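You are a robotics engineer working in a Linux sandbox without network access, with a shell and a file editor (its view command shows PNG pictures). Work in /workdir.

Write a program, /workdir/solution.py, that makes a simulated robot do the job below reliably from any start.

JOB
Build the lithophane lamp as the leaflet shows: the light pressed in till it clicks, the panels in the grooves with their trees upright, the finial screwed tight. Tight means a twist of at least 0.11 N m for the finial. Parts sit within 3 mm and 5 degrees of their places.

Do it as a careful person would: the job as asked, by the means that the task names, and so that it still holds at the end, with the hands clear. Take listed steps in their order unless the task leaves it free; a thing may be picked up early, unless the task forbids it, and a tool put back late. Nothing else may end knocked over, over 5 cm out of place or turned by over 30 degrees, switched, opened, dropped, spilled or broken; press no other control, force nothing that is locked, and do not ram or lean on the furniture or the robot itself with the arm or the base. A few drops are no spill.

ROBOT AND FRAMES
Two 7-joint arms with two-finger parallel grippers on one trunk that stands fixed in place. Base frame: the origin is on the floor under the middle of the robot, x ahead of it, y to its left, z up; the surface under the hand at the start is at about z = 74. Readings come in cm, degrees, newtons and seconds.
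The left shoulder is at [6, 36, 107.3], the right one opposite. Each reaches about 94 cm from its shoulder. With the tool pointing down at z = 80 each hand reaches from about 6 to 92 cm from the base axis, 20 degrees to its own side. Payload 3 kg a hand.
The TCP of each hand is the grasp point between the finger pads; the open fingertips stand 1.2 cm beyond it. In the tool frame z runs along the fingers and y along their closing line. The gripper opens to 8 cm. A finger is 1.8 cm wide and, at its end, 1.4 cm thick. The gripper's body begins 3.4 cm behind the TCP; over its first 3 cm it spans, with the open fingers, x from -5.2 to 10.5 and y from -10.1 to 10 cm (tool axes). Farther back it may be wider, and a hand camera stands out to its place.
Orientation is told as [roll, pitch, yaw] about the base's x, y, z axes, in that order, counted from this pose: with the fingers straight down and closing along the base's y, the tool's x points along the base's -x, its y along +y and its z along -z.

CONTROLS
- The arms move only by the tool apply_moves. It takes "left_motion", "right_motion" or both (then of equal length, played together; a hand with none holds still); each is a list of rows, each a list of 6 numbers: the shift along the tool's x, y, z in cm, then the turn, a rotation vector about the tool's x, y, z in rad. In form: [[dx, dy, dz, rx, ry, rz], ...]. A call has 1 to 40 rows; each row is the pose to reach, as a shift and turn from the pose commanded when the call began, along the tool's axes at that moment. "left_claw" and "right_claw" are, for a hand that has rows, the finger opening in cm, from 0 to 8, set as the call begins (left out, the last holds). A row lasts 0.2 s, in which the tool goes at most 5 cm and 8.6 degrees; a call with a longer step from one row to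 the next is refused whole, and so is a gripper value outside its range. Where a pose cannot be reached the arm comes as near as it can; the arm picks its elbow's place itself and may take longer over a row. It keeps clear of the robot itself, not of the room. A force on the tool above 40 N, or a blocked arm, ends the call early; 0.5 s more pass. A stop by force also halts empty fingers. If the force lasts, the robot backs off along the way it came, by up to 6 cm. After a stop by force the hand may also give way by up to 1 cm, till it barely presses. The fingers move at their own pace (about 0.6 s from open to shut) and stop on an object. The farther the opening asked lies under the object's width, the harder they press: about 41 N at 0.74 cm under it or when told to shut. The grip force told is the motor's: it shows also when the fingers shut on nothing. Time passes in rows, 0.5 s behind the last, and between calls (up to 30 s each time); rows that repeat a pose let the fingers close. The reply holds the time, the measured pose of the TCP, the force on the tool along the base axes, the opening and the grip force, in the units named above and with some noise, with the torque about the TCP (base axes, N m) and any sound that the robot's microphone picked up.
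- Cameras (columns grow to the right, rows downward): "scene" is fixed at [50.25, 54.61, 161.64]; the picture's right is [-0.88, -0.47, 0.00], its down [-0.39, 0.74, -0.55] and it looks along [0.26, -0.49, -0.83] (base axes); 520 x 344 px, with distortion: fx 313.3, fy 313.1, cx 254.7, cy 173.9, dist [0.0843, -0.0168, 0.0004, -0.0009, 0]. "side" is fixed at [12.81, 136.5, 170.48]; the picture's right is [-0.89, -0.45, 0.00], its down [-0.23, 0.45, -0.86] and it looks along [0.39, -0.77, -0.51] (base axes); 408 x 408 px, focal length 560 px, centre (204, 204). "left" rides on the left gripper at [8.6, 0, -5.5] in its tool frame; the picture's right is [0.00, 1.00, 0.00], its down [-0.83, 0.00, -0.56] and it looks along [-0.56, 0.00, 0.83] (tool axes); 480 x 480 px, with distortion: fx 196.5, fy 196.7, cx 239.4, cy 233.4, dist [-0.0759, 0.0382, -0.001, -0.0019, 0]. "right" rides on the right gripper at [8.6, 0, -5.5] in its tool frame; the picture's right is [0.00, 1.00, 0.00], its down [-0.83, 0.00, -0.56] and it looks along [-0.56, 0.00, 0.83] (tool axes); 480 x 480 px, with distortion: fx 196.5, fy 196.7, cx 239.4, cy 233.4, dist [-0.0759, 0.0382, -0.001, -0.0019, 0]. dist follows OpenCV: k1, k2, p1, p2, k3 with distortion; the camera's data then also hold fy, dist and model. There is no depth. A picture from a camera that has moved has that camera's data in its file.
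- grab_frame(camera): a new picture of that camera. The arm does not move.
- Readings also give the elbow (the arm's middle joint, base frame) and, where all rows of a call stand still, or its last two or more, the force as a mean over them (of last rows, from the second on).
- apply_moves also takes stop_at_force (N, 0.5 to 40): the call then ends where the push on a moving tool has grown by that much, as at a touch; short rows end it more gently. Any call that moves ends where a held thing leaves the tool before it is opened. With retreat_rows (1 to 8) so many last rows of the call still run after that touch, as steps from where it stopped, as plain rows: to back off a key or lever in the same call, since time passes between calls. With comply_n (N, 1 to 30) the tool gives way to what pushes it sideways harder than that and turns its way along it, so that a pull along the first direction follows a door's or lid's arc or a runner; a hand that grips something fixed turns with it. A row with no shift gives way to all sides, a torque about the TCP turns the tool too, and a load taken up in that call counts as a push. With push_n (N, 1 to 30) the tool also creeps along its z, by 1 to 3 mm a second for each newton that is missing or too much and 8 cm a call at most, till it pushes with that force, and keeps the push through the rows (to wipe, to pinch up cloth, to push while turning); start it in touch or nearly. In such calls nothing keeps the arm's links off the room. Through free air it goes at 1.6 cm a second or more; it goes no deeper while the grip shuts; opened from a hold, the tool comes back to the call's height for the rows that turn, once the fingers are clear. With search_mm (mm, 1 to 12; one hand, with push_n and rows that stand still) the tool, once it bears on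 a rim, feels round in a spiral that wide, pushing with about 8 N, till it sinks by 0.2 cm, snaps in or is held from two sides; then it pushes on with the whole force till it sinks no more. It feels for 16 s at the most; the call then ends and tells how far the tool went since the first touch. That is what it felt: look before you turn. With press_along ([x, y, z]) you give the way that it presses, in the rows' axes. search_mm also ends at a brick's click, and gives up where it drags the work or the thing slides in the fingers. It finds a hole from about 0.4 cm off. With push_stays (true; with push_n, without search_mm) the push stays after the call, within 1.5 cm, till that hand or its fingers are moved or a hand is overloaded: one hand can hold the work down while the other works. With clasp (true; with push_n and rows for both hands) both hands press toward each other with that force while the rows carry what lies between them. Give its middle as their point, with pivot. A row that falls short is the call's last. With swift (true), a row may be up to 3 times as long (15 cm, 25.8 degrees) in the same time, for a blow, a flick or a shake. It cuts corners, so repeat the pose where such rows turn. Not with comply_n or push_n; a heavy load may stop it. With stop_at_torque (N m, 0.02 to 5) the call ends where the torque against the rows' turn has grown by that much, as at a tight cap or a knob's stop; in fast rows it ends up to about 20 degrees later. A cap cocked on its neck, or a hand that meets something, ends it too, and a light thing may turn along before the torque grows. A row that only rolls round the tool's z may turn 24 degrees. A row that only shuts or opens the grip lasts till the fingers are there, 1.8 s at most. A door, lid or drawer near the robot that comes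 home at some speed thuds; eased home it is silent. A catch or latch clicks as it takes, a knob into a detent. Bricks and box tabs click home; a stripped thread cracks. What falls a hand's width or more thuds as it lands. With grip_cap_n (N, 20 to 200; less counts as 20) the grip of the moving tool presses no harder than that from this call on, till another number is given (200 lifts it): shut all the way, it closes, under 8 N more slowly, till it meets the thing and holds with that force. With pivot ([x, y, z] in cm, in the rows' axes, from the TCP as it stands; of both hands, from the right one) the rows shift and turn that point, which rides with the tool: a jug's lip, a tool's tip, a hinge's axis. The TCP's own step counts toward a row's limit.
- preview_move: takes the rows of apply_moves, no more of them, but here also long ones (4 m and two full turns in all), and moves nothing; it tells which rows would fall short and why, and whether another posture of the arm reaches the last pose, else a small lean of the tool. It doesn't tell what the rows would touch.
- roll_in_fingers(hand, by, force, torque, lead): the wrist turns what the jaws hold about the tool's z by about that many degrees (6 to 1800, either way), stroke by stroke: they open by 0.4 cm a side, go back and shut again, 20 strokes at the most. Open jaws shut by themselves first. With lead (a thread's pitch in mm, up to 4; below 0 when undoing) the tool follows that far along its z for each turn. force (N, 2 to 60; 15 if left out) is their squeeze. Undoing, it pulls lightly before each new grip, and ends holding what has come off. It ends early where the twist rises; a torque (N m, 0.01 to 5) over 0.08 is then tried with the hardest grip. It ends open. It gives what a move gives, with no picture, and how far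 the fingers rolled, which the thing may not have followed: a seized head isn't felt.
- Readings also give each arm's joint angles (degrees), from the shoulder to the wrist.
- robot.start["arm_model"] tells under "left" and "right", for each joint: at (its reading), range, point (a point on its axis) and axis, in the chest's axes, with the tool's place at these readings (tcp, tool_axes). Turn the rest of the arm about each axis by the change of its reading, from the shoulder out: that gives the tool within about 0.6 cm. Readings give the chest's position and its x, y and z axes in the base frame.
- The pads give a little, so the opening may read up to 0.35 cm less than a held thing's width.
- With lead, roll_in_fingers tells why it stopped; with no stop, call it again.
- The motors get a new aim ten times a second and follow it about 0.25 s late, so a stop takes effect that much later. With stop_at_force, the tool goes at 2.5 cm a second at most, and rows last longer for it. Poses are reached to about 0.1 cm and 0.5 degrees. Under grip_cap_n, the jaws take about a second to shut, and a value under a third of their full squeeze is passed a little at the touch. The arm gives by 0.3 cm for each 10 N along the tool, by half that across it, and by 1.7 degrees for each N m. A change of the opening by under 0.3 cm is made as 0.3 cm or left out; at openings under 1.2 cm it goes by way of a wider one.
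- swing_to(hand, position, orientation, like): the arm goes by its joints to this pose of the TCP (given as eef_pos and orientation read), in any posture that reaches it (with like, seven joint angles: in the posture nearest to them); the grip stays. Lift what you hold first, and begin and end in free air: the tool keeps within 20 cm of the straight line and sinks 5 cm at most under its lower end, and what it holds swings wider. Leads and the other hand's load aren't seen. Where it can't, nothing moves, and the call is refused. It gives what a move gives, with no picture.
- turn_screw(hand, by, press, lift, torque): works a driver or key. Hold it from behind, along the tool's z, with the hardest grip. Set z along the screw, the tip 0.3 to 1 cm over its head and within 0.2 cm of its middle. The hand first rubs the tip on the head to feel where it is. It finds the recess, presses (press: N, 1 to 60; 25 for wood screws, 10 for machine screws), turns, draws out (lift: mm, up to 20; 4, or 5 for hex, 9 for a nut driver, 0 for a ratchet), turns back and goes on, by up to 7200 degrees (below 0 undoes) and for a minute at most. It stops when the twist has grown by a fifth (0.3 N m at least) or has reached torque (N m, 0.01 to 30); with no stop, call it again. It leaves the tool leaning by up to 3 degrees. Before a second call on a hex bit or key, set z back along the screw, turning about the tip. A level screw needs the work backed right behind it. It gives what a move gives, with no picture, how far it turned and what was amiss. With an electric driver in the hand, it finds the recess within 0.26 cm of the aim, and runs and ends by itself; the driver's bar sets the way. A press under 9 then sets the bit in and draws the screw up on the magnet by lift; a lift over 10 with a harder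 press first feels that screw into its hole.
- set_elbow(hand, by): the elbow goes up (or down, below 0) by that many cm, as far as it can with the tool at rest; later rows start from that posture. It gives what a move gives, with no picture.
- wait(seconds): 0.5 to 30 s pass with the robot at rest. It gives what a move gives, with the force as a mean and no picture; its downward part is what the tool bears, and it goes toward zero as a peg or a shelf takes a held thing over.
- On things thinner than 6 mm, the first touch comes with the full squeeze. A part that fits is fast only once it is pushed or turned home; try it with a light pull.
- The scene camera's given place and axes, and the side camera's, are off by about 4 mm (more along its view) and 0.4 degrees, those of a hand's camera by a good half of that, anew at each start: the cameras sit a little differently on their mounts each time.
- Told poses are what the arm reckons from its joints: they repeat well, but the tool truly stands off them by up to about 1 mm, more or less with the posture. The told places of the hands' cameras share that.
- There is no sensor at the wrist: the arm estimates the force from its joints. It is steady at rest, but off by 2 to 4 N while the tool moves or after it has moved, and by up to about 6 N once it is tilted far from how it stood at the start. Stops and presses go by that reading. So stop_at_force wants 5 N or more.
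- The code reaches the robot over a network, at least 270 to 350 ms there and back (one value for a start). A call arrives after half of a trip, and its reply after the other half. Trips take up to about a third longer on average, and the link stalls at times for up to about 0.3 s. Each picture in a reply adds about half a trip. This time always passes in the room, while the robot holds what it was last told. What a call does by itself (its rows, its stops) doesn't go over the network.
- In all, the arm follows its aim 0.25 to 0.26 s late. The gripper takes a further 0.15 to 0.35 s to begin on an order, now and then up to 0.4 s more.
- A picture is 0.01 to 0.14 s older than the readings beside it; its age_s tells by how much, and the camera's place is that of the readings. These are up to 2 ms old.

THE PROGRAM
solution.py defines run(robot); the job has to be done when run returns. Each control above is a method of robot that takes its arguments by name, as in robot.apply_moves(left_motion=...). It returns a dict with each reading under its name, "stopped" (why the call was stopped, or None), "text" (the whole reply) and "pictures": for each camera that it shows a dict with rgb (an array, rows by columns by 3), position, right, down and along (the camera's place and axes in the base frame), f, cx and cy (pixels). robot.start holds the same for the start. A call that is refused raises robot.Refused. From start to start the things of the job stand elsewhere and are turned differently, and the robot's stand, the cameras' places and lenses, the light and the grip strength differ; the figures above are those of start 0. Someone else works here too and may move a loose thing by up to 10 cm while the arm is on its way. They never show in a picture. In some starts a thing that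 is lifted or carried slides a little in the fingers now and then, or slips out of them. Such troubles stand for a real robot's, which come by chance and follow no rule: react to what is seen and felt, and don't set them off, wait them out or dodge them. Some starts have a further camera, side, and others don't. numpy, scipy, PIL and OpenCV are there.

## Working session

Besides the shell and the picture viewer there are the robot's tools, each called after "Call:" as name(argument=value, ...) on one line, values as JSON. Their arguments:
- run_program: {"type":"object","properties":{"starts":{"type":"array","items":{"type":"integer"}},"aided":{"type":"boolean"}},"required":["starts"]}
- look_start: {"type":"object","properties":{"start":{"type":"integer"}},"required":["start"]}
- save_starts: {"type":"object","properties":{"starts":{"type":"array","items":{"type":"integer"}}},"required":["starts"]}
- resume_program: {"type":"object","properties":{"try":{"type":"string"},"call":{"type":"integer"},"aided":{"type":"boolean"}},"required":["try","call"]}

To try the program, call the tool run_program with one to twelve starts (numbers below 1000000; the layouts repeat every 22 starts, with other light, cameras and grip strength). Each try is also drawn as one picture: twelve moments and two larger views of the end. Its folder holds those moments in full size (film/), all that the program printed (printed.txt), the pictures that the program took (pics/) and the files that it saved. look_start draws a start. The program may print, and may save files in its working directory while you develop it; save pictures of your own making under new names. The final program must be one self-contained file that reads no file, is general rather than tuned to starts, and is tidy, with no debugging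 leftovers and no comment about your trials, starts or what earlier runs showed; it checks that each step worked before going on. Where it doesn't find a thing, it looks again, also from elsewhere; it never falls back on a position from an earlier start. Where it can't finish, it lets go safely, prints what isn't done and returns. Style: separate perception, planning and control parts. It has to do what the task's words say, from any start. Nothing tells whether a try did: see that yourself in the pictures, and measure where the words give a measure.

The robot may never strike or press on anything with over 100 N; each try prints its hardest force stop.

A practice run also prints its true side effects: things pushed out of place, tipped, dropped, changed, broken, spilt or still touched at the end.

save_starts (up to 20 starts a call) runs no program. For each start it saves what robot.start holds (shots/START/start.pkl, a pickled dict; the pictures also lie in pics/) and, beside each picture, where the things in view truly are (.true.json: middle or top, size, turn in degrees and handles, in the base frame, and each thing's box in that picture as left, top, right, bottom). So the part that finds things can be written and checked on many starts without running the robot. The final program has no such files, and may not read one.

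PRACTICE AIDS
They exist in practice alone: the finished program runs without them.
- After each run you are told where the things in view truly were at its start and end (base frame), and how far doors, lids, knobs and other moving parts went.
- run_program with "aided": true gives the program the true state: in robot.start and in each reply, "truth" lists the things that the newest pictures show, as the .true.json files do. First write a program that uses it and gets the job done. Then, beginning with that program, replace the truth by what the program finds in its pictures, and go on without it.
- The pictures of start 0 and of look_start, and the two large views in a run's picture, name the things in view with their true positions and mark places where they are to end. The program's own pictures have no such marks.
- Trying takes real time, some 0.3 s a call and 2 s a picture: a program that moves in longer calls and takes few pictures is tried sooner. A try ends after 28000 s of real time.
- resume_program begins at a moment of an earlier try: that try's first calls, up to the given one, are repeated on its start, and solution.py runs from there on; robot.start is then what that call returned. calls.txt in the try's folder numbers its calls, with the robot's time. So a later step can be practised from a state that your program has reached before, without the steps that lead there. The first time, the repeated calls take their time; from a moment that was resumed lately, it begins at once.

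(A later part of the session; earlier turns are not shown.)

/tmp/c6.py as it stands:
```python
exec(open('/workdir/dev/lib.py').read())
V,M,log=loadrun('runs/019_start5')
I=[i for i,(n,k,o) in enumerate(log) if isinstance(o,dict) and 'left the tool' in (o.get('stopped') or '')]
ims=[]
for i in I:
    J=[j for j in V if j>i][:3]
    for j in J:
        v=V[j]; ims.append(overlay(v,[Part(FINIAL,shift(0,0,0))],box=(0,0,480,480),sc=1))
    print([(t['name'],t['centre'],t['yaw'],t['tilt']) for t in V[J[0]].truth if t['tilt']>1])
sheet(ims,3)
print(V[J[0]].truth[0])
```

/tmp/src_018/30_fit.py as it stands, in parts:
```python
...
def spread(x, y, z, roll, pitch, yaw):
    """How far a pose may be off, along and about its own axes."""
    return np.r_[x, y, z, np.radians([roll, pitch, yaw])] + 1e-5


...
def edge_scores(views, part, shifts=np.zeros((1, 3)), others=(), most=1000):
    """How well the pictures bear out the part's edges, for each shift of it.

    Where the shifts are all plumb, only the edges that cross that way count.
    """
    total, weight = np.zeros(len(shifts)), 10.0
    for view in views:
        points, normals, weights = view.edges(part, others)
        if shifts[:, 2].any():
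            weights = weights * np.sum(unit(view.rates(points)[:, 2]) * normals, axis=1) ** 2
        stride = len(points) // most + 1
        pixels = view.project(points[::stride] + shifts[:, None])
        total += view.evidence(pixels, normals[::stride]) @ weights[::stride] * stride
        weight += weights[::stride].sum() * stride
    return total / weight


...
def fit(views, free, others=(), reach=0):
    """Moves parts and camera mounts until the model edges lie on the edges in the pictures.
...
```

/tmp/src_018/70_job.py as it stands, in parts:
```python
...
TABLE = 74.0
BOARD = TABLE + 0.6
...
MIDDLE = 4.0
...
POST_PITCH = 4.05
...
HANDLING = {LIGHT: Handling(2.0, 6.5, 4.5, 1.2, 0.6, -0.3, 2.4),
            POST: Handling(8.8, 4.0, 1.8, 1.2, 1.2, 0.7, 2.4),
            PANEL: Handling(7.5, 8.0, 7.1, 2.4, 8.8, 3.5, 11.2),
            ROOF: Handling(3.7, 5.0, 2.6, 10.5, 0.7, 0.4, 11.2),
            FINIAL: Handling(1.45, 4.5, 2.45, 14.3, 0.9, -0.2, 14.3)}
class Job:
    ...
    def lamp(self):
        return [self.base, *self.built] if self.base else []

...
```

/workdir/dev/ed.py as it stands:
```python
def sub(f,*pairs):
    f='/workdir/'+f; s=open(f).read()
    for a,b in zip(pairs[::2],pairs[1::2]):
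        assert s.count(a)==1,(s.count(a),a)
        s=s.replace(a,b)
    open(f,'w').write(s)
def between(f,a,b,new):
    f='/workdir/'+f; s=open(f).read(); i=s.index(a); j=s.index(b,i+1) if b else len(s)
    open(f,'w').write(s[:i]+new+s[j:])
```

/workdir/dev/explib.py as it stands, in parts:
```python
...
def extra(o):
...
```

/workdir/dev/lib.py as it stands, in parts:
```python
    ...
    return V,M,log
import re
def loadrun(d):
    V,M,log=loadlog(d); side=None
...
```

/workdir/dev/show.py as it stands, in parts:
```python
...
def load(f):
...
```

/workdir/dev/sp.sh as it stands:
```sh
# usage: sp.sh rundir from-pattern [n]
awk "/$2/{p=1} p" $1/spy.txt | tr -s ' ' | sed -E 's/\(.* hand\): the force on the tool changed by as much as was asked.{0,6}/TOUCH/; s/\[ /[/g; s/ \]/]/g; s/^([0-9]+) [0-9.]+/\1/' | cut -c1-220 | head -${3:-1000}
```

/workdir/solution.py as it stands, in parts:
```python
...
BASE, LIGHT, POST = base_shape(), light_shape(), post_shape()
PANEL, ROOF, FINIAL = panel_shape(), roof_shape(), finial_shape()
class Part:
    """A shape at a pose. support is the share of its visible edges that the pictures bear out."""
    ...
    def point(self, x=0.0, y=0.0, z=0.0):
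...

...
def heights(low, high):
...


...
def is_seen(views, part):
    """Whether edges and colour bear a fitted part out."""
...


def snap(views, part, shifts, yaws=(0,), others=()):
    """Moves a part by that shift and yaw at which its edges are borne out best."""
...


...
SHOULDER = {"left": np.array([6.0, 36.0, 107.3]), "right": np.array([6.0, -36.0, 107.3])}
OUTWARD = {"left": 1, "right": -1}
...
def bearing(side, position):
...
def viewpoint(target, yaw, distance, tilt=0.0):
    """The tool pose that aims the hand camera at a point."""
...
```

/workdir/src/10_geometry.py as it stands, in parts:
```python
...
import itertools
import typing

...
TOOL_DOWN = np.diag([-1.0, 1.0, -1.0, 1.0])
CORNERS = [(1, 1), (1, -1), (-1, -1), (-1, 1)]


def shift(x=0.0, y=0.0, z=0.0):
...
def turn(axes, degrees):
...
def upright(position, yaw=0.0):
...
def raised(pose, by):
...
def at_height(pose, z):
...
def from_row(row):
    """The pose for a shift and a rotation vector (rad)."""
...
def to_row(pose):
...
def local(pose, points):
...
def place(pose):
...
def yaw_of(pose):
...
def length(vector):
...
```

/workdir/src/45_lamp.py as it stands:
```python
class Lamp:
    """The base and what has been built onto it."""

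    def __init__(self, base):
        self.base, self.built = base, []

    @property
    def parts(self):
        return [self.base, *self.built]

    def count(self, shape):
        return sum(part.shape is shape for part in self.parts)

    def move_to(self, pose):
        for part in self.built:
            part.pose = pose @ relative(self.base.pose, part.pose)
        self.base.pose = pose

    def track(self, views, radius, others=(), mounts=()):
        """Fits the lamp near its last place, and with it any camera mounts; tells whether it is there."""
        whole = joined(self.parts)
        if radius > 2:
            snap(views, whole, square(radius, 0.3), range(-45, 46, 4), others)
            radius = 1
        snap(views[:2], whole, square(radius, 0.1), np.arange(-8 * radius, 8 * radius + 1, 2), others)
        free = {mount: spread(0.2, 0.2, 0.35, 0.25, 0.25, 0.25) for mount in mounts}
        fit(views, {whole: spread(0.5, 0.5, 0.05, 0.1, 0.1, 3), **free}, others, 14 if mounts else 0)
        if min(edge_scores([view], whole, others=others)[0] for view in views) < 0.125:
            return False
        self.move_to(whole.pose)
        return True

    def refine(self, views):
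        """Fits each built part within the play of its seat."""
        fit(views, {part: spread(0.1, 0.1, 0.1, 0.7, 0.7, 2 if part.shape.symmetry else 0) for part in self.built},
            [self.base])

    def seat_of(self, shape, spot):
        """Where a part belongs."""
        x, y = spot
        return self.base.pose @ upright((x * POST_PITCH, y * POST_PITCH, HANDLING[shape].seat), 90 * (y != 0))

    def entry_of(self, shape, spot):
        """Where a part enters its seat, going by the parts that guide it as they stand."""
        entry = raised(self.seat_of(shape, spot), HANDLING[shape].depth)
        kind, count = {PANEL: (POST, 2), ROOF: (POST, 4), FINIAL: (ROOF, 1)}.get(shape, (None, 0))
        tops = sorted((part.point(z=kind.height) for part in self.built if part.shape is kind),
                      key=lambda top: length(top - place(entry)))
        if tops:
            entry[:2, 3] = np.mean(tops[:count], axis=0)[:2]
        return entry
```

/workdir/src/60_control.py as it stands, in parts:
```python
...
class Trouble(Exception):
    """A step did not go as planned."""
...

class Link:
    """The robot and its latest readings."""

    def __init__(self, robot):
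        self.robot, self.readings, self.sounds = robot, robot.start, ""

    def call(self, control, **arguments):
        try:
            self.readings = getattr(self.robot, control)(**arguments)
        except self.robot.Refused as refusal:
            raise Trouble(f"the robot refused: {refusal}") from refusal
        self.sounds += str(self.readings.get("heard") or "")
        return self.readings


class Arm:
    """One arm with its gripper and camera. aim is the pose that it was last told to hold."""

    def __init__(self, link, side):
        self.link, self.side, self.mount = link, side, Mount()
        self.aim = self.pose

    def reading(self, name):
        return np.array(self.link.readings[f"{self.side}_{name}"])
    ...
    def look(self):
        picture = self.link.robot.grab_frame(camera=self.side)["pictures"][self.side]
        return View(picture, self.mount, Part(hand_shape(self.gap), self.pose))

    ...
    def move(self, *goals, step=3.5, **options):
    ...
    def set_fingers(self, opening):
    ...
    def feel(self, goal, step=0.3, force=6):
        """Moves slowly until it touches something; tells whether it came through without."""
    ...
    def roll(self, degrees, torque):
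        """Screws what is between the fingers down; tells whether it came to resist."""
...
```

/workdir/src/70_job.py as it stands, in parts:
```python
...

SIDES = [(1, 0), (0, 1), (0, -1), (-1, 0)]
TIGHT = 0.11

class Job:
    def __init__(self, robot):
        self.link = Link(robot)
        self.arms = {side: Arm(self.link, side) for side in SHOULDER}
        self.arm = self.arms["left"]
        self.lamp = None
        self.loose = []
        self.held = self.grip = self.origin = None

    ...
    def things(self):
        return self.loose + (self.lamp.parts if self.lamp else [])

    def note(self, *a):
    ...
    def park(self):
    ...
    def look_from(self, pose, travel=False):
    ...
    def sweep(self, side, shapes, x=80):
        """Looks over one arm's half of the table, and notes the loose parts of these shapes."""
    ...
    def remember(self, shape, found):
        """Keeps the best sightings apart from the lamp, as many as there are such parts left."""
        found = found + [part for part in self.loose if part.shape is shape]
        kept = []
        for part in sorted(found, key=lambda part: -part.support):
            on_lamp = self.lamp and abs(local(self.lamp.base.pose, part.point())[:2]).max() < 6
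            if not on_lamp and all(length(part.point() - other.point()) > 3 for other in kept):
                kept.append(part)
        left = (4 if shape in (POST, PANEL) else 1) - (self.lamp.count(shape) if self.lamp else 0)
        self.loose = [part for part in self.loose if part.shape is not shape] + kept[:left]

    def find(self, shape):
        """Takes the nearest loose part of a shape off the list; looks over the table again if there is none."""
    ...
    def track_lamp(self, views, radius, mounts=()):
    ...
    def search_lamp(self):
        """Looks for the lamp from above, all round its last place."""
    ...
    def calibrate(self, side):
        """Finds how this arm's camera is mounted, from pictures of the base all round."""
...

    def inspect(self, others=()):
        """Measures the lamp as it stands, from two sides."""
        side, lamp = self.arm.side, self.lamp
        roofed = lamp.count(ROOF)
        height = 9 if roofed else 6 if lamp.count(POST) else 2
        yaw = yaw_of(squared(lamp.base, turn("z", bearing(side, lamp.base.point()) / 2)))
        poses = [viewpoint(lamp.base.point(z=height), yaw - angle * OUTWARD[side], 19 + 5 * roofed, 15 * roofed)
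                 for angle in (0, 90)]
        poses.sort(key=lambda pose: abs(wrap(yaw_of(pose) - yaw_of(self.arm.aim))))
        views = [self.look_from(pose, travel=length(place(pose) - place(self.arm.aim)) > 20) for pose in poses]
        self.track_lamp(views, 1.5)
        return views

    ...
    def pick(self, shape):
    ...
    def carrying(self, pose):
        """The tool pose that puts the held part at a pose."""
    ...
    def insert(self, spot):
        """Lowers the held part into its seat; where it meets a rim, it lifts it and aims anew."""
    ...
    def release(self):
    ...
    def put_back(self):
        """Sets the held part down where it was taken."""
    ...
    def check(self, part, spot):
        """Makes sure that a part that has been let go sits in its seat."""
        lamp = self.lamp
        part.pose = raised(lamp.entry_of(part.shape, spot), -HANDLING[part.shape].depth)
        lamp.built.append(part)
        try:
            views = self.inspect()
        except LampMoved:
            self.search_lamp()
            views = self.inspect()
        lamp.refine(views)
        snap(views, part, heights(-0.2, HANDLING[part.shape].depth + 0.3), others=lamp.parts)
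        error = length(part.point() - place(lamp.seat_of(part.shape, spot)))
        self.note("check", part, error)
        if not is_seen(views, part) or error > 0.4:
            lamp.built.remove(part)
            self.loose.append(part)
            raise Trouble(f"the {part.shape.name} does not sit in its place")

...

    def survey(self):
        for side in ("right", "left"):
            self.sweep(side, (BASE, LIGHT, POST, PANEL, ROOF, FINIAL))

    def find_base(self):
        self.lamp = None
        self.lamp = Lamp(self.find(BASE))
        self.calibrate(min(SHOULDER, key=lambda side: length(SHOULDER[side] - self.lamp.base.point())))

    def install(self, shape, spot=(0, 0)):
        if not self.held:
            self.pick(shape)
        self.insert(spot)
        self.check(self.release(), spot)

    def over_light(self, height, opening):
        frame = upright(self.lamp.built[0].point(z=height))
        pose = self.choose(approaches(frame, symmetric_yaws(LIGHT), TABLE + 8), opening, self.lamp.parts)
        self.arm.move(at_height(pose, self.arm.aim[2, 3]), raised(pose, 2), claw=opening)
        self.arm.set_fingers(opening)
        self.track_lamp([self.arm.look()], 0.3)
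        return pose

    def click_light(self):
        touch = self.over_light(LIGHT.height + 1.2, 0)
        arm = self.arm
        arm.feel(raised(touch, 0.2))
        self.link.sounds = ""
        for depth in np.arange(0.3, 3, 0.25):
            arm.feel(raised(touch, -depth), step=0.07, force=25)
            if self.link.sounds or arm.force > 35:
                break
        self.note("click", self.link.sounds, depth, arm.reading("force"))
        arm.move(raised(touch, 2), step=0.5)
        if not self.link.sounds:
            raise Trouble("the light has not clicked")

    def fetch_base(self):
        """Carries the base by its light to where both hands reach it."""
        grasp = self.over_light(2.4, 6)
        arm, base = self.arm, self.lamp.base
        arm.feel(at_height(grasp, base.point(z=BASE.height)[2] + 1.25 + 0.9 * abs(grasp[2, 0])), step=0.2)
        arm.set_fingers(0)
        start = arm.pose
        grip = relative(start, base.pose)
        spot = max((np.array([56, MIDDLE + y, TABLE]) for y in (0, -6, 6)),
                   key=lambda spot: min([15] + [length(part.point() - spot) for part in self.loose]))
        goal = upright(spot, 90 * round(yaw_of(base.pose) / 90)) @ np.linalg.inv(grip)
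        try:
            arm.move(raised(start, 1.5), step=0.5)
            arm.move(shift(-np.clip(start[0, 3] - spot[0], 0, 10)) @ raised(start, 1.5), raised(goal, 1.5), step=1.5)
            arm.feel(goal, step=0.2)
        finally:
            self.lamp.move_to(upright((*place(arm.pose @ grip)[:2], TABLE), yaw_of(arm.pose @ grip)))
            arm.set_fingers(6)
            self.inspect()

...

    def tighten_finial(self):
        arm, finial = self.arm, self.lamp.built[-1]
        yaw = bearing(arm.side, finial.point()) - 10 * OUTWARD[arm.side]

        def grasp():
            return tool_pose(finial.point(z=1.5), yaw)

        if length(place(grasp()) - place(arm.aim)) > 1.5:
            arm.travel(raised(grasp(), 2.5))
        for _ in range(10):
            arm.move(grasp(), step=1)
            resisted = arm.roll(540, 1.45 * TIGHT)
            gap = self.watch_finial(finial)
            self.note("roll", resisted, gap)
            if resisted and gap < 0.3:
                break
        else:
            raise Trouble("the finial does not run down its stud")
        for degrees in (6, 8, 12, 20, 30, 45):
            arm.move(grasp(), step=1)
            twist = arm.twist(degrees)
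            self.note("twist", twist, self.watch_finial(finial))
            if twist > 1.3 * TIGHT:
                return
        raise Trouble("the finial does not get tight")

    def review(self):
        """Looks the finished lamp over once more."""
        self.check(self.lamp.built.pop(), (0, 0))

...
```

View /workdir/view/a.png

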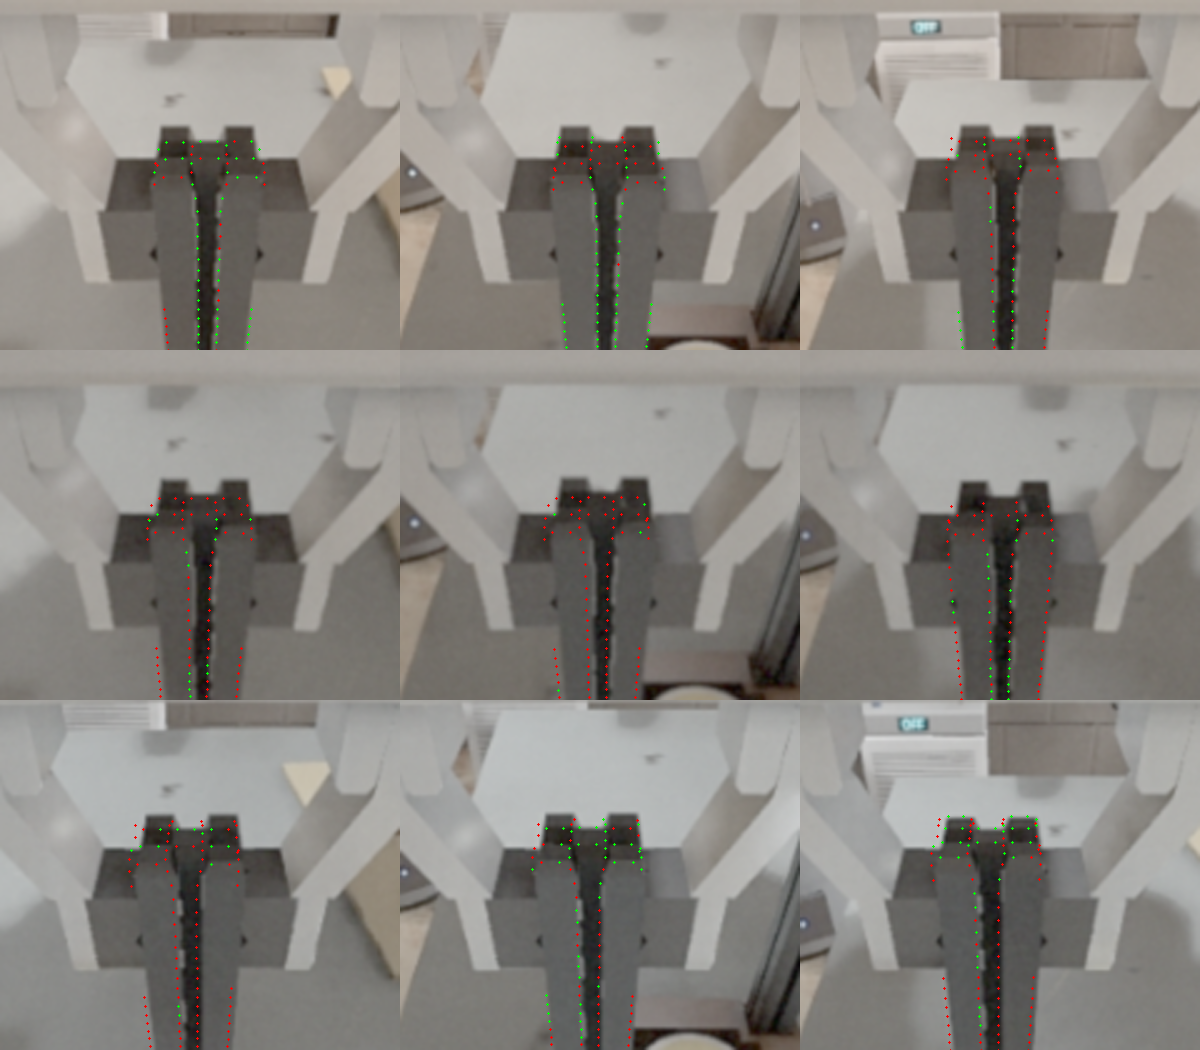

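```bash
cd /workdir && sed -i "s/t\['tilt'\]>1/t.get('tilt',0)>1/" /tmp/c6.py && python /tmp/c6.py; cat > /tmp/c7.py <<'E'
import pickle,sys
for d in sys.argv[1:]:
    log=pickle.load(open(d+'/log.pkl','rb')); last=None; print(d)
    for i,(n,k,o) in enumerate(log):
        if not isinstance(o,dict): continue
        if o.get('heard'): print(i,'heard',o['heard'],o['left_force'])
        T=o.get('truth') or []
        s=[(t['name'][:4],t['centre'][2],t.get('foot_top_z'),t.get('tilt')) for t in T if t['name'] in('puck light','lamp base')]
        if len(s)==2 and s!=last: print(i,s); last=s
E
python /tmp/c7.py runs/019_start10 runs/019_start5; sh dev/sp.sh runs/019_start10 "pick light" 22;  sh dev/sp.sh runs/019_start5 "pick light" 22
```

```text
[]
[('picture panel', [86.0, -8.2, 79.4], -83.0, 15)]
{'name': 'lamp base', 'centre': [55.9, 4.0, 75.2], 'size': [11.2, 11.2, 2.4], 'yaw': -90.0, 'tilt': 0, 'foot_top_z': [74.0, 76.4]}
runs/019_start10
0 [('lamp', 75.2, [74.0, 76.4], 0), ('puck', 75.6, [74.6, 76.6], 0)]
44 [('lamp', 75.2, [74.0, 76.4], 0), ('puck', 78.5, [77.5, 79.5], 0)]
45 [('lamp', 75.2, [74.0, 76.4], 0), ('puck', 95.3, [94.2, 96.3], 0)]
46 [('lamp', 75.2, [74.0, 76.4], 0), ('puck', 78.8, [77.8, 79.9], 0)]
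48 [('lamp', 75.2, [74.0, 76.4], 0), ('puck', 77.3, [76.3, 78.3], 0)]
49 [('lamp', 75.2, [74.0, 76.4], 0), ('puck', 76.9, [75.9, 77.9], 0)]
51 [('lamp', 75.2, [74.0, 76.4], 0), ('puck', 76.3, [75.3, 77.3], 0)]
66 heard snap [-12.3, 4.3, 22.1]
66 [('lamp', 75.2, [74.0, 76.4], 0), ('puck', 76.2, [75.2, 77.2], 0)]
73 [('lamp', 76.7, [75.5, 77.9], 0), ('puck', 77.7, [76.7, 78.7], 0)]
74 [('lamp', 76.5, [75.3, 77.7], 0), ('puck', 77.5, [76.5, 78.6], 0)]
75 heard pop [-1.5, -0.6, 3.3]
75 [('lamp', 75.2, [74.0, 76.4], 0), ('puck', 76.3, [75.3, 77.3], 0)]
runs/019_start5
0 [('lamp', 75.2, [74.0, 76.4], 0), ('puck', 75.6, [74.6, 76.6], 0)]
44 [('lamp', 75.2, [74.0, 76.4], 0), ('puck', 78.6, [77.6, 79.6], 0)]
45 [('lamp', 75.2, [74.0, 76.4], 0), ('puck', 95.4, [94.4, 96.4], 0)]
46 [('lamp', 75.2, [74.0, 76.4], 0), ('puck', 78.9, [77.9, 79.9], 0)]
48 [('lamp', 75.2, [74.0, 76.4], 0), ('puck', 77.3, [76.3, 78.3], 0)]
49 [('lamp', 75.2, [74.0, 76.4], 0), ('puck', 76.8, [75.8, 77.8], 0)]
51 [('lamp', 75.2, [74.0, 76.4], 0), ('puck', 76.3, [75.3, 77.3], 0)]
67 heard snap [-10.8, 4.2, 23.6]
67 [('lamp', 75.2, [74.0, 76.4], 0), ('puck', 76.2, [75.2, 77.2], 0)]
74 [('lamp', 76.6, [75.4, 77.8], 0), ('puck', 77.6, [76.6, 78.6], 0)]
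75 [('lamp', 76.6, [75.4, 77.9], 0), ('puck', 77.6, [76.6, 78.7], 0)]
76 [('lamp', 75.2, [74.0, 76.4], 0), ('puck', 76.2, [75.2, 77.2], 0)]
35 pick light
40 light [87.84 26.22 75.67] s0.24 c0.72 err [0.04 -0.08 0.07] yaw 0.0 lean 0.1/0
45 insert (0, 0)
46 watch_held
47 light [79.73 11.56 78.96] s0.25 c0.63 err [0.13 -0.04 0.16] yaw 0.0 lean 0.3/0
47 lamp [79.68 11.5 75.27] s0.34 c0.00 err [0.08 0. 0.07] yaw 0.3 lean 0.1/0
48 ## aim light [79.68 11.5 76.87] s0.00 c0.00 err [0.08 -0.1 -0.43] yaw 0.0 lean 0.1/0
49 watch_held
50 light [79.69 11.51 77.02] s0.16 c0.41 err [0.09 -0.09 0.12] yaw 0.0 lean 0.4/0
50 lamp [79.65 11.48 75.29] s0.32 c0.00 err [0.05 -0.02 0.09] yaw 0.3 lean 0.2/0
50 ## sunk -0.146
51 inspect
57 lamp [79.69 11.46 75.26] s0.29 c0.00 err [0.09 -0.04 0.06] yaw 0.3 lean 0.1/0
57 light [79.65 11.45 76.38] s0.24 c0.41 err [0.05 -0.05 0.08] yaw 0.0 lean 0.3/0
57 ## check light [79.65 11.45 76.38] s0.24 c0.41 err [0.05 -0.05 0.08] yaw 0.0 lean 0.3/0 0.133
60 lamp [79.67 11.5 75.28] s0.31 c0.00 err [0.07 -0. 0.08] yaw 0.2 lean 0.1/0
66 ! [79.69, 11.5, 78.5] [-12.3, 4.3, 22.1] snap 
66 ## click snap 1.3 [-12.3 4.3 22.1]
70 lamp [79.67 11.48 75.27] s0.30 c0.00 err [0.07 -0.02 0.07] yaw 0.2 lean 0.1/0
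75 ! [56.04, 3.89, 77.79] [-1.5, -0.6, 3.3] 9 TOUCHc pop 
76 inspect
82 lamp [56.15 3.92 75.25] s0.29 c0.00 err [0.05 -0.08 0.05] yaw -0.1 lean 0.1/0
35 pick light
40 light [83.71 28.07 75.68] s0.31 c0.67 err [-0.09 -0.03 0.08] yaw 0.0 lean 0.0/0
45 insert (0, 0)
46 watch_held
47 light [77.97 6.87 79.1] s0.24 c0.70 err [-0.03 -0.03 0.2] yaw 0.0 lean 0.2/0
47 lamp [77.99 6.94 75.3] s0.28 c0.00 err [-0.01 0.04 0.1] yaw 0.3 lean 0.1/0
48 ## aim light [78. 6.94 76.9] s0.00 c0.00 err [-0. -0.06 -0.4] yaw 0.0 lean 0.1/0
49 watch_held
50 light [78.03 6.94 76.93] s0.22 c0.41 err [0.03 -0.06 0.13] yaw 0.0 lean 0.2/0
50 lamp [78.01 6.98 75.32] s0.25 c0.00 err [0.01 0.08 0.12] yaw 0.3 lean 0.1/0
50 ## sunk -0.039
51 inspect
57 lamp [78.01 6.91 75.26] s0.30 c0.00 err [0.01 0.01 0.06] yaw 0.4 lean 0.1/0
57 light [77.98 6.92 76.38] s0.25 c0.42 err [-0.02 -0.08 0.08] yaw 0.0 lean 0.1/0
57 ## check light [77.98 6.92 76.54] s0.25 c0.42 err [-0.02 -0.08 0.24] yaw 0.0 lean 0.1/0 0.283
60 lamp [78.02 6.93 75.27] s0.27 c0.00 err [0.02 0.03 0.07] yaw 0.3 lean 0.1/0
67 ! [78.04, 6.88, 78.38] [-10.8, 4.2, 23.6] snap 
67 ## click snap 1.55 [-10.8 4.2 23.6]
71 lamp [78.03 6.97 75.29] s0.25 c0.00 err [0.03 0.07 0.09] yaw 0.4 lean 0.2/0
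76 ! [55.93, 4.05, 77.7] [0.5, 1.6, -1.3] 9 TOUCHc 
77 inspect
83 lamp [55.95 3.94 75.24] s0.30 c0.00 err [0.05 -0.06 0.04] yaw 0.0 lean 0.0/0
```

View /workdir/view/a.png

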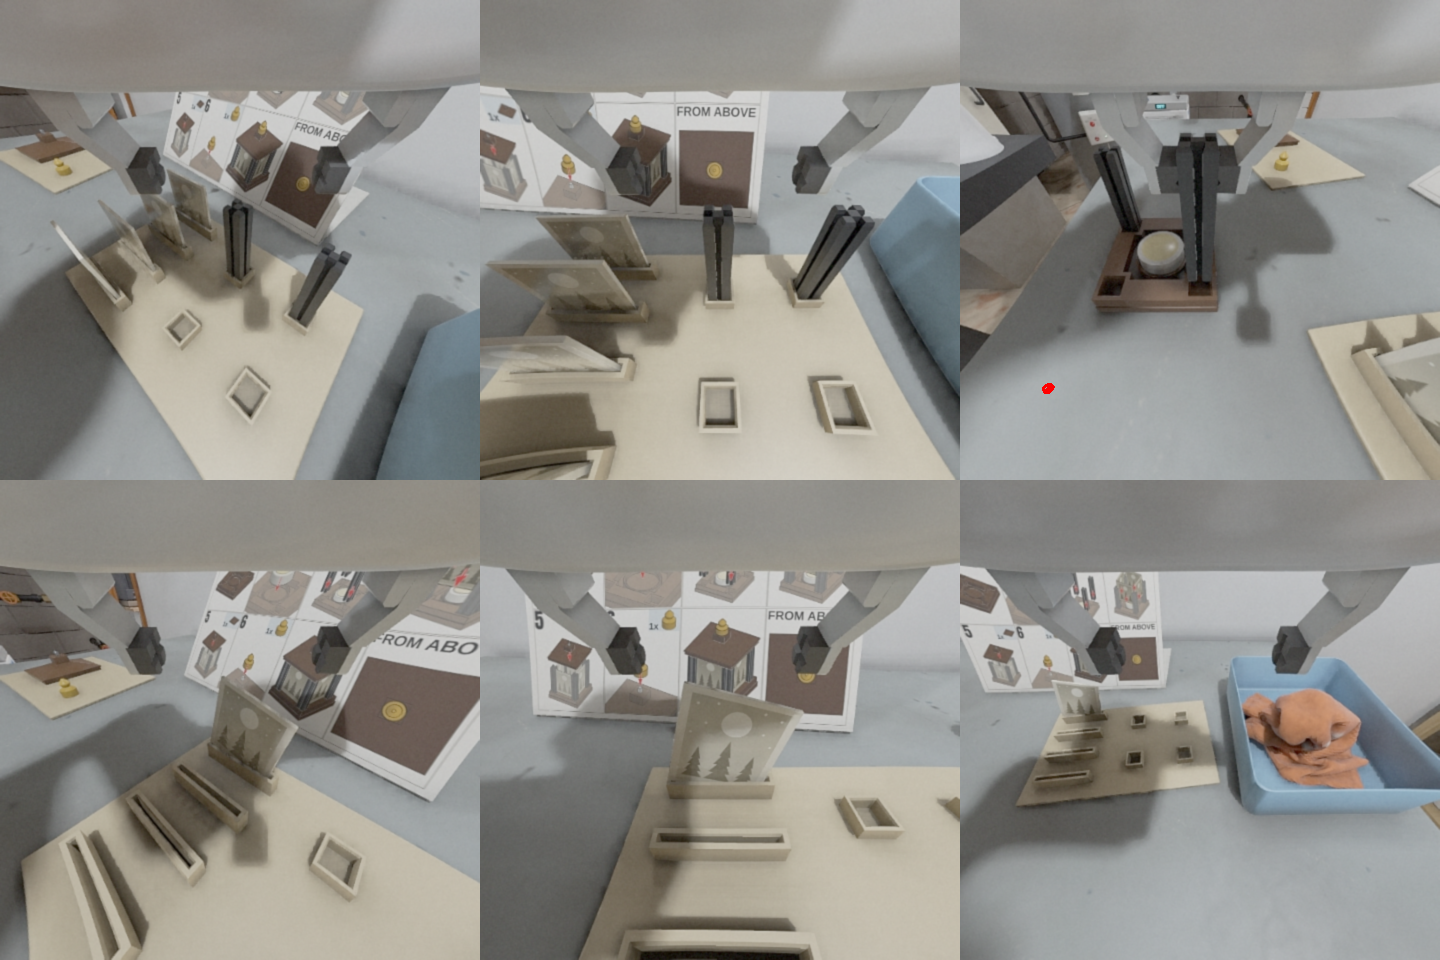

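```bash
cd /workdir && grep -l preview_move runs/*/solution.py | head -5; grep -rh -i "would\|preview" runs/*/printed.txt | cut -c1-420 | sort | uniq | head -8; python - <<'E'
import pickle
s=pickle.load(open('/workdir/shots/0/start.pkl','rb'))
print(s['arm_model']['right']); print([k for k in s if 'chest' in k or 'joint' in k])
E
```

```text
runs/004_start0/solution.py
right hand would fall short: row 2 (row 2: joint 7 at its end (1 is at the shoulder); short by 0.3 cm and 64.0 degrees; another posture of the arm reaches the last pose)
{'at': [11.17, -5.2, 5.24, 133.37, 0.63, 51.8, 16.0], 'range': [[-164.0, 164.0], [-99.0, 99.0], [-164.0, 164.0], [6.0, 174.0], [-164.0, 164.0], [-33.0, 179.0], [-209.0, 119.0]], 'point': [[6.0, -36.0, 0.0], [6.0, -36.0, 0.0], [3.19, -36.56, 31.47], [11.07, -34.23, 32.21], [44.96, -24.41, 14.96], [44.96, -24.41, 14.96], [53.42, -21.98, 4.26]], 'axis': [[0.0, 0.0, 1.0], [-0.1938, 0.981, 0.0], [-0.089, -0.0176, 0.9959], [-0.2822, 0.9593, -0.0083], [0.7555, 0.2169, -0.6182], [-0.2758, 0.9612, 0.0003], [0.0002, 0.0004, -1.0]], 'slides': [False, False, False, False, False, False, False], 'tcp': [53.42, -21.98, -5.74], 'tool_axes': [[-1.0, -0.0001, -0.0001], [-0.0001, 1.0, 0.0004], [0.0002, 0.0004, -1.0]]}
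['left_joint angles', 'right_joint angles', 'chest position', 'chest axes']
```

```bash
cd /workdir && cat > /tmp/e3.py <<'E'
exec(open('/workdir/dev/ed.py').read())
between('src/45_lamp.py','class Lamp:','    def track(','''class Lamp:
    """The base and what has been built onto it, in that order."""

    def __init__(self):
        self.parts = []

    @property
    def base(self):
        return self.parts[0]

    def count(self, shape):
        return sum(part.shape is shape for part in self.parts)

    def covers(self, point):
        return bool(self.parts) and abs(local(self.base.pose, point)[:2]).max() < 6

    def move_to(self, pose):
        change = pose @ np.linalg.inv(self.base.pose)
        for part in self.parts:
            part.pose = change @ part.pose

''')
between('src/45_lamp.py','    def refine(',None,'''    def refine(self, views):
        """Fits each built part within the play of its seat."""
        fit(views, {part: spread(0.1, 0.1, 0.1, 0.7, 0.7, 2 if part.shape.symmetry else 0) for part in self.parts[1:]},
            [self.base])

    def seat_of(self, shape, spot):
        """Where a part belongs."""
        x, y = spot
        return self.base.pose @ upright((x * POST_PITCH, y * POST_PITCH, HANDLING[shape].seat), 90 * (y != 0))

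    def free_spots(self, shape):
        """The seats for a shape that are still empty, the farthest first."""
        spots = {POST: CORNERS, PANEL: SIDES}.get(shape, [(0, 0)])
        seats = {spot: place(self.seat_of(shape, spot)) for spot in spots}
        taken = [part.point() for part in self.parts if part.shape is shape]
        return sorted((spot for spot in spots if all(length(foot - seats[spot]) > 2 for foot in taken)),
                      key=lambda spot: -seats[spot] @ (1, 0.2, 0))

    def entry_of(self, shape, spot):
        """Where a part enters its seat, going by the parts that guide it as they stand."""
        entry = raised(self.seat_of(shape, spot), HANDLING[shape].depth)
        kind, count = {PANEL: (POST, 2), ROOF: (POST, 4), FINIAL: (ROOF, 1)}.get(shape, (None, 0))
        tops = sorted((part.point(z=kind.height) for part in self.parts if part.shape is kind),
                      key=lambda top: length(top - place(entry)))
        if tops:
            entry[:2, 3] = np.mean(tops[:count], axis=0)[:2]
        return entry


''')
sub('src/10_geometry.py','CORNERS = [(1, 1), (1, -1), (-1, -1), (-1, 1)]\n','CORNERS = [(1, 1), (1, -1), (-1, -1), (-1, 1)]\nSIDES = [(1, 0), (0, -1), (-1, 0), (0, 1)]\n')
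sub('src/30_fit.py','if shifts[:, 2].any():','if shifts.any() and not shifts[:, :2].any():')
between('src/60_control.py','class Link:','class Arm:','''class Link:
    """The robot, its latest readings, and whether the last catch that was heard took or let go."""

    def __init__(self, robot):
        self.robot, self.readings, self.latched = robot, dict(robot.start), False

    def call(self, control, **arguments):
        try:
            reply = getattr(self.robot, control)(**arguments)
        except self.robot.Refused as refusal:
            raise Trouble(f"the robot refused: {refusal}") from refusal
        self.readings.update(reply)
        for sound in re.findall("snap|click|pop", str(reply.get("heard"))):
            self.latched = sound != "pop"
        return reply


''')
sub('src/60_control.py','self.link.robot.grab_frame(camera=self.side)','self.link.call("grab_frame", camera=self.side)')
sub('src/10_geometry.py','import typing','import re\nimport typing')
J='src/70_job.py'
sub(J,'SIDES = [(1, 0), (0, 1), (0, -1), (-1, 0)]\n','',
'        self.lamp = None\n        self.loose = []\n','        self.lamp = Lamp()\n        self.loose = []\n        self.tight = False\n',
'self.loose + (self.lamp.parts if self.lamp else [])','self.loose + self.lamp.parts',
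'''            on_lamp = self.lamp and abs(local(self.lamp.base.pose, part.point())[:2]).max() < 6
            if not on_lamp and all(''','            if not self.lamp.covers(part.point()) and all(',
'(self.lamp.count(shape) if self.lamp else 0)','self.lamp.count(shape)',
'def inspect(self, others=()):','def inspect(self):',
'        lamp.built.append(part)\n','        lamp.parts.append(part)\n','lamp.built.remove(part)','lamp.parts.remove(part)',
'self.lamp.built[0]','self.lamp.parts[1]','self.lamp.built[-1]','self.lamp.parts[-1]',
'error > 0.4:','error > 0.5:')
between(J,'    def survey(self):','    def over_light(','''    def find_base(self):
        if not self.loose:
            for side in ("right", "left"):
                self.sweep(side, (BASE, *HANDLING))
        self.lamp.parts.append(self.find(BASE))

    def calibrate_nearer(self):
        """Calibrates the camera of the nearer arm that still needs it."""
        sides = [side for side, arm in self.arms.items() if not arm.mount.known]
        self.calibrate(min(sides, key=lambda side: length(SHOULDER[side] - self.lamp.base.point())))

    def install(self, shape):
        if not self.held:
            self.pick(shape)
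        spot = self.lamp.free_spots(shape)[0]
        self.insert(spot)
        self.check(self.release(), spot)

''')
between(J,'    def click_light(self):','    def fetch_base(','''    def click_light(self):
        """Presses the light harder and harder with the shut fingers until it is heard to take."""
        touch = self.over_light(LIGHT.height + 1.2, 0)
        arm = self.arm
        arm.feel(raised(touch, 0.2))
        for depth in np.arange(0.3, 3, 0.25):
            arm.feel(raised(touch, -depth), step=0.07, force=25)
            if self.link.latched or arm.force > 35:
                break
        self.note("click", self.link.latched, depth, arm.reading("force"))
        arm.move(raised(touch, 2), step=0.5)
        if not self.link.latched:
            raise Trouble("the light has not clicked")

''')
between(J,'            arm.feel(goal, step=0.2)','    def tighten_finial(','''            arm.feel(raised(goal, 0.2), step=0.1)
        finally:
            self.lamp.move_to(upright((*place(arm.pose @ grip)[:2], TABLE), yaw_of(arm.pose @ grip)))
            arm.set_fingers(6)
            self.inspect()

    def start_finial(self):
        if not self.held:
            self.pick(FINIAL)
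        self.insert((0, 0))
        self.lamp.parts.append(self.held)
        self.held = None
        self.arm.roll(360, 1.45 * TIGHT)
        self.watch_finial()

    def watch_finial(self):
        """Measures the finial on its stud; tells how far it stands above its seat."""
        views, finial = [self.arm.look()], self.lamp.parts[-1]
        self.track_lamp(views, 1.5)
        snap(views, finial, heights(-0.8, 0.3))
        fit(views, {finial: spread(0.1, 0.1, 0.2, 1, 1, 0)}, self.lamp.parts)
        if not is_seen(views, finial):
            self.lamp.parts.remove(finial)
            raise Trouble("the finial is not on its stud")
        return local(self.lamp.seat_of(FINIAL, (0, 0)), finial.point())[2]

''')
sub(J,'gap = self.watch_finial(finial)','gap = self.watch_finial()','twist, self.watch_finial(finial))','twist, self.watch_finial())',
'''            if twist > 1.3 * TIGHT:
                return
''','''            if twist > 1.3 * TIGHT:
                self.check(self.lamp.parts.pop(), (0, 0))
                self.tight = True
                return
''')
between(J,'    def review(self):',None,'''    def open_steps(self):
        """The names and actions of the steps that are still to do, in their order."""
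        count, known = self.lamp.count, [arm.mount.known for arm in self.arms.values()]
        near = count(POST) or count(BASE) and self.lamp.base.point()[0] < 60
        steps = [("find the base", count(BASE), self.find_base),
                 ("measure the base", any(known), self.calibrate_nearer),
                 ("put the light in", count(LIGHT), lambda: self.install(LIGHT)),
                 ("press the light till it clicks", self.link.latched or count(POST), self.click_light),
                 ("bring the base within reach", near, self.fetch_base),
                 ("measure the base with the other hand", all(known), self.calibrate_nearer),
                 ("put the posts in", count(POST) == 4, lambda: self.install(POST)),
                 ("put the panels in", count(PANEL) == 4, lambda: self.install(PANEL)),
                 ("put the roof on", count(ROOF), lambda: self.install(ROOF)),
                 ("start the finial on its stud", count(FINIAL), self.start_finial),
                 ("screw the finial tight", self.tight, self.tighten_finial)]
        return [(name, action) for name, done, action in steps if not done]

    def recover(self, trouble):
        if isinstance(trouble, Slipped) and self.held:
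            self.loose.append(Part(self.held.shape, self.origin))
            self.held = None
        if isinstance(trouble, LampMoved):
            self.search_lamp()

    def work(self):
        """Takes one step after another until all are done or too many go wrong."""
        troubles, total = [], 0
        while self.open_steps() and len(troubles) < 5 and total < 20:
            name, action = self.open_steps()[0]
            try:
                if troubles:
                    self.recover(troubles[-1])
                action()
                troubles = []
            except Trouble as trouble:
                print(f"{name}: {trouble}")
                self.note("trouble", name, trouble)
                troubles.append(trouble)
                total += 1

    def clear_hands(self):
        try:
            if self.held:
                self.put_back()
            self.park()
        except Trouble as trouble:
            print(f"clear the hands: {trouble}")


def run(robot):
    job = Job(robot)
    job.work()
    job.clear_hands()
    undone = [name for name, _ in job.open_steps()]
    print("Not done: " + "; ".join(undone) if undone else "The lamp is built.")
''')
E
python /tmp/e3.py && cat > dev/res.py <<'E'
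# usage: res.py rundir [extra.py]  -> builds a solution.py that takes its state from the truth at a resumed moment
import sys,subprocess
exec(open('/workdir/dev/lib.py').read())
V,M,log=loadrun(sys.argv[1])
s='''
_M=%r
_init=Job.__init__
def _tp(truth):
    o=[]
    for t in truth:
        sh={'lamp base':BASE,'puck light':LIGHT,'grooved post':POST,'picture panel':PANEL,'lamp roof':ROOF,'finial':FINIAL}.get(t['name'])
        if sh:
            p=Part(sh,upright((*t['centre'][:2],t['foot_top_z'][0]),t['yaw']+90*(sh is PANEL))); p.support=.3; p.t=t; o.append(p)
    return o
def _i(self,robot):
    _init(self,robot)
    for h,a in self.arms.items(): a.mount.pose=from_row(_M[h]); a.mount.known=True
    P=_tp(robot.grab_frame(camera='scene')['truth'])
    P.sort(key=lambda p:[BASE,*HANDLING].index(p.shape))
    self.lamp.parts=P[:1]; self.lamp.parts=[p for p in P if self.lamp.covers(p.point())]
    if not self.lamp.count(LIGHT) and self.lamp.count(POST): self.lamp.parts.insert(1,Part(LIGHT,self.lamp.seat_of(LIGHT,(0,0))))
    self.loose=[p for p in P if p not in self.lamp.parts and p.t['tilt']<2]
    self.lost=[Part(p.shape,at_height(p.pose,BOARD)) for p in P if p not in self.lamp.parts and p.t['tilt']>=2]
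    self.link.latched=self.lamp.base.point()[0]<62
    self.arm=min(self.arms.values(),key=lambda a:-length(place(a.pose)-(50,MIDDLE+35*OUTWARD[a.side],102)))
Job.__init__=_i
'''%{h:to_row(m.pose).tolist() for h,m in M.items()}
if len(sys.argv)>2: s+=open(sys.argv[2]).read()
open('/tmp/extra.py','w').write(s)
subprocess.run('sh /workdir/dev/mk.sh /tmp/extra.py',shell=True)
E
cat > dev/drop.py <<'E'
def run(robot):
    job=Job(robot); rng=np.random.default_rng(int(robot.start['time_s']*10))
    for sh in (POST,PANEL,POST,PANEL,PANEL,POST,PANEL,POST):
        try:
            T=_tp(robot.grab_frame(camera='scene')['truth'])
            job.loose=[p for p in T if p.t['tilt']<2 and not job.lamp.covers(p.point())]
            if not any(p.shape is sh for p in job.loose): continue
            job.pick(sh)
        except Trouble as e:
            print(e); job.held=None; continue
        a=job.arm; o=job.origin
        d=rng.normal(0,.5,2); t=rng.normal(0,3,2)
        a.move(job.carrying(o@shift(*d,rng.uniform(2.5,5))@turn('xy',t)))
        job.release()
        c=place(o); b=bearing(a.side,c)
        for yaw,dist,tilt in ((-45,24,0),(-15,24,10),(15,26,-8),(45,24,0)):
            job.look_from(viewpoint(c+(0,0,2),b+yaw,dist,tilt),travel=True)
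        job.note('dropped',sh.name,*c)
E
grep -n "pick post" runs/019_start5/spy.txt runs/019_start10/spy.txt | head -20 | awk 'NR==1||NR==6'; python dev/res.py runs/019_start5 dev/drop.py; sed -n '97,101p' runs/019_start5/calls.txt
```

```text
runs/019_start5/spy.txt:78:105 233.2 pick post
runs/019_start10/spy.txt:78:104 227.4 pick post
97 219.3 s apply_moves
98 223.0 s apply_moves
99 223.4 s grab_frame
100 225.6 s apply_moves
101 227.3 s apply_moves
```

Call:
resume_program(try="019_start5", call=105, aided=true)

```text
start 5: the program ran to its end; ended at 496 s after 138 calls; force stops 0; side effects: none; picture: runs/020_start5/film.png
truly, at the start (base frame, cm): lamp base middle [78.0, 6.9, 75.2], turned -93.0 degrees; grooved post middle [76.5, -19.6, 79.6], turned -83.0 degrees; picture panel middle [72.8, -9.4, 78.6], turned -83.0 degrees; grooved post middle [84.9, -18.5, 79.6], turned -83.0 degrees; picture panel middle [77.2, -8.9, 78.6], turned -83.0 degrees; grooved post middle [77.5, -27.5, 79.6], turned -83.0 degrees; picture panel middle [81.5, -8.3, 78.6], turned -83.0 degrees; grooved post middle [85.9, -26.4, 79.6], turned -83.0 degrees; picture panel middle [85.9, -7.8, 78.6], turned -83.0 degrees; lamp roof middle [75.8, 41.6, 76.9], turned -76.0 degrees; puck light middle [83.8, 28.1, 75.6], turned -76.0 degrees; finial middle [75.0, 26.0, 76.1], turned -76.0 degrees; lamp roof board middle [77.2, 35.8, 74.3], turned -76.0 degrees; lamp panel board middle [80.4, -17.0, 75.2], turned -83.0 degrees; orange t-shirt middle [81.1, -47.2, 77.6], its own corners (two of the hem, then the upper outer ends) [[81.5, -55.1, 74.5], [80.7, -47.9, 74.5], [90.9, -42.3, 74.5], [73.4, -52.7, 74.5]], the middle of its top edge [83.3, -38.8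, 74.9], 21% lying open; laundry bin middle [82.0, -47.5, 78.2], turned 0.0 degrees
truly, at the end (base frame, cm): lamp base middle [55.9, 4.0, 75.2], turned -90.0 degrees; grooved post middle [77.8, -24.6, 79.0], turned -83.0 degrees; picture panel middle [72.7, -9.6, 79.5], turned -83.0 degrees; grooved post middle [90.9, -18.8, 75.8], turned -96.0 degrees; picture panel middle [77.0, -8.9, 79.5], turned -82.0 degrees; grooved post middle [77.7, -28.7, 79.7], turned -83.0 degrees; picture panel middle [78.4, -9.9, 78.5], turned -84.0 degrees; grooved post middle [85.8, -26.4, 79.6], turned -83.0 degrees; picture panel middle [85.8, -7.8, 78.6], turned -83.0 degrees; lamp roof middle [75.8, 41.6, 76.9], turned -76.0 degrees; puck light middle [55.9, 4.0, 76.2], turned -106.0 degrees; finial middle [75.0, 26.0, 76.1], turned -76.0 degrees; lamp panel board middle [80.4, -17.1, 75.2], turned -83.0 degrees; orange t-shirt middle [81.1, -47.2, 77.6], its own corners (two of the hem, then the upper outer ends) [[81.5, -55.1, 74.5], [80.7, -47.9, 74.5], [90.9, -42.3, 74.5], [73.4, -52.7, 74.5]], the middle of its top edge [83.3, -38.8, 74.9], 21% lying open; laundry bin middle [82.0, -47.5, 78.2], turned 0.0 degrees; lamp leaflet middle [105.1, -0.8, 87.3], turned -88.0 degrees
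the part slipped out of the fingers
no hand can get there
```

```bash
cd /workdir && python dev/res.py runs/019_start10 dev/drop.py; grep -m1 "pick post" runs/018_start14/spy.txt runs/018_start6/spy.txt runs/018_start1/spy.txt
```

```text
runs/018_start14/spy.txt:98 218.0 pick post
runs/018_start6/spy.txt:98 215.0 pick post
runs/018_start1/spy.txt:98 214.9 pick post
```

Call:
resume_program(try="019_start10", call=104, aided=true)

```text
start 10: the program ran to its end; ended at 507 s after 149 calls; force stops 0; side effects: none; picture: runs/021_start10/film.png
truly, at the start (base frame, cm): lamp base middle [79.6, 11.5, 75.2], turned -98.0 degrees; grooved post middle [74.6, -18.0, 79.6], turned -94.0 degrees; picture panel middle [72.9, -7.4, 78.6], turned -94.0 degrees; grooved post middle [83.0, -18.6, 79.6], turned -94.0 degrees; picture panel middle [77.3, -7.7, 78.6], turned -94.0 degrees; grooved post middle [74.1, -26.0, 79.6], turned -94.0 degrees; picture panel middle [81.7, -7.9, 78.6], turned -94.0 degrees; grooved post middle [82.4, -26.5, 79.6], turned -94.0 degrees; picture panel middle [86.1, -8.2, 78.6], turned -94.0 degrees; lamp roof middle [83.1, 41.2, 76.9], turned -89.0 degrees; puck light middle [87.8, 26.3, 75.6], turned -89.0 degrees; finial middle [78.8, 26.1, 76.1], turned -89.0 degrees; lamp panel board middle [78.9, -16.3, 75.2], turned -94.0 degrees; orange t-shirt middle [81.1, -47.2, 77.6], its own corners (two of the hem, then the upper outer ends) [[81.6, -55.1, 74.5], [80.7, -47.9, 74.5], [90.9, -42.2, 74.5], [73.4, -52.6, 74.5]], the middle of its top edge [83.4, -38.8, 74.9], 21% lying open
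truly, at the end (base frame, cm): lamp base middle [56.1, 4.0, 75.2], turned -90.0 degrees; grooved post middle [66.5, -16.0, 75.3], turned -112.0 degrees; picture panel middle [68.0, -5.4, 74.6], turned -91.0 degrees; grooved post middle [78.9, -18.4, 77.3], turned -101.0 degrees; picture panel middle [76.2, -5.9, 76.6], turned -91.0 degrees; grooved post middle [77.0, -20.5, 75.5], turned 122.0 degrees; picture panel middle [85.0, -8.7, 78.5], turned -94.0 degrees; grooved post middle [81.8, -27.6, 79.7], turned -94.0 degrees; picture panel middle [86.1, -8.2, 78.6], turned -94.0 degrees; lamp roof middle [83.1, 41.2, 76.9], turned -89.0 degrees; puck light middle [56.1, 3.9, 76.3], turned -93.0 degrees; finial middle [78.8, 26.1, 76.1], turned -89.0 degrees; lamp panel board middle [78.9, -16.3, 75.2], turned -94.0 degrees; orange t-shirt middle [81.1, -47.2, 77.6], its own corners (two of the hem, then the upper outer ends) [[81.6, -55.1, 74.5], [80.7, -47.9, 74.5], [90.9, -42.2, 74.5], [73.4, -52.6, 74.5]], the middle of its top edge [83.4, -38.8, 74.9], 21% lying open; laundry bin middle [82.0, -47.5, 78.2], turned 0.0 degrees; lamp leaflet middle [105.2, 5.4, 87.3], turned -90.0 degrees
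```

```bash
cd /workdir && python dev/res.py runs/018_start14 dev/drop.py
```

```text
(no output)
```

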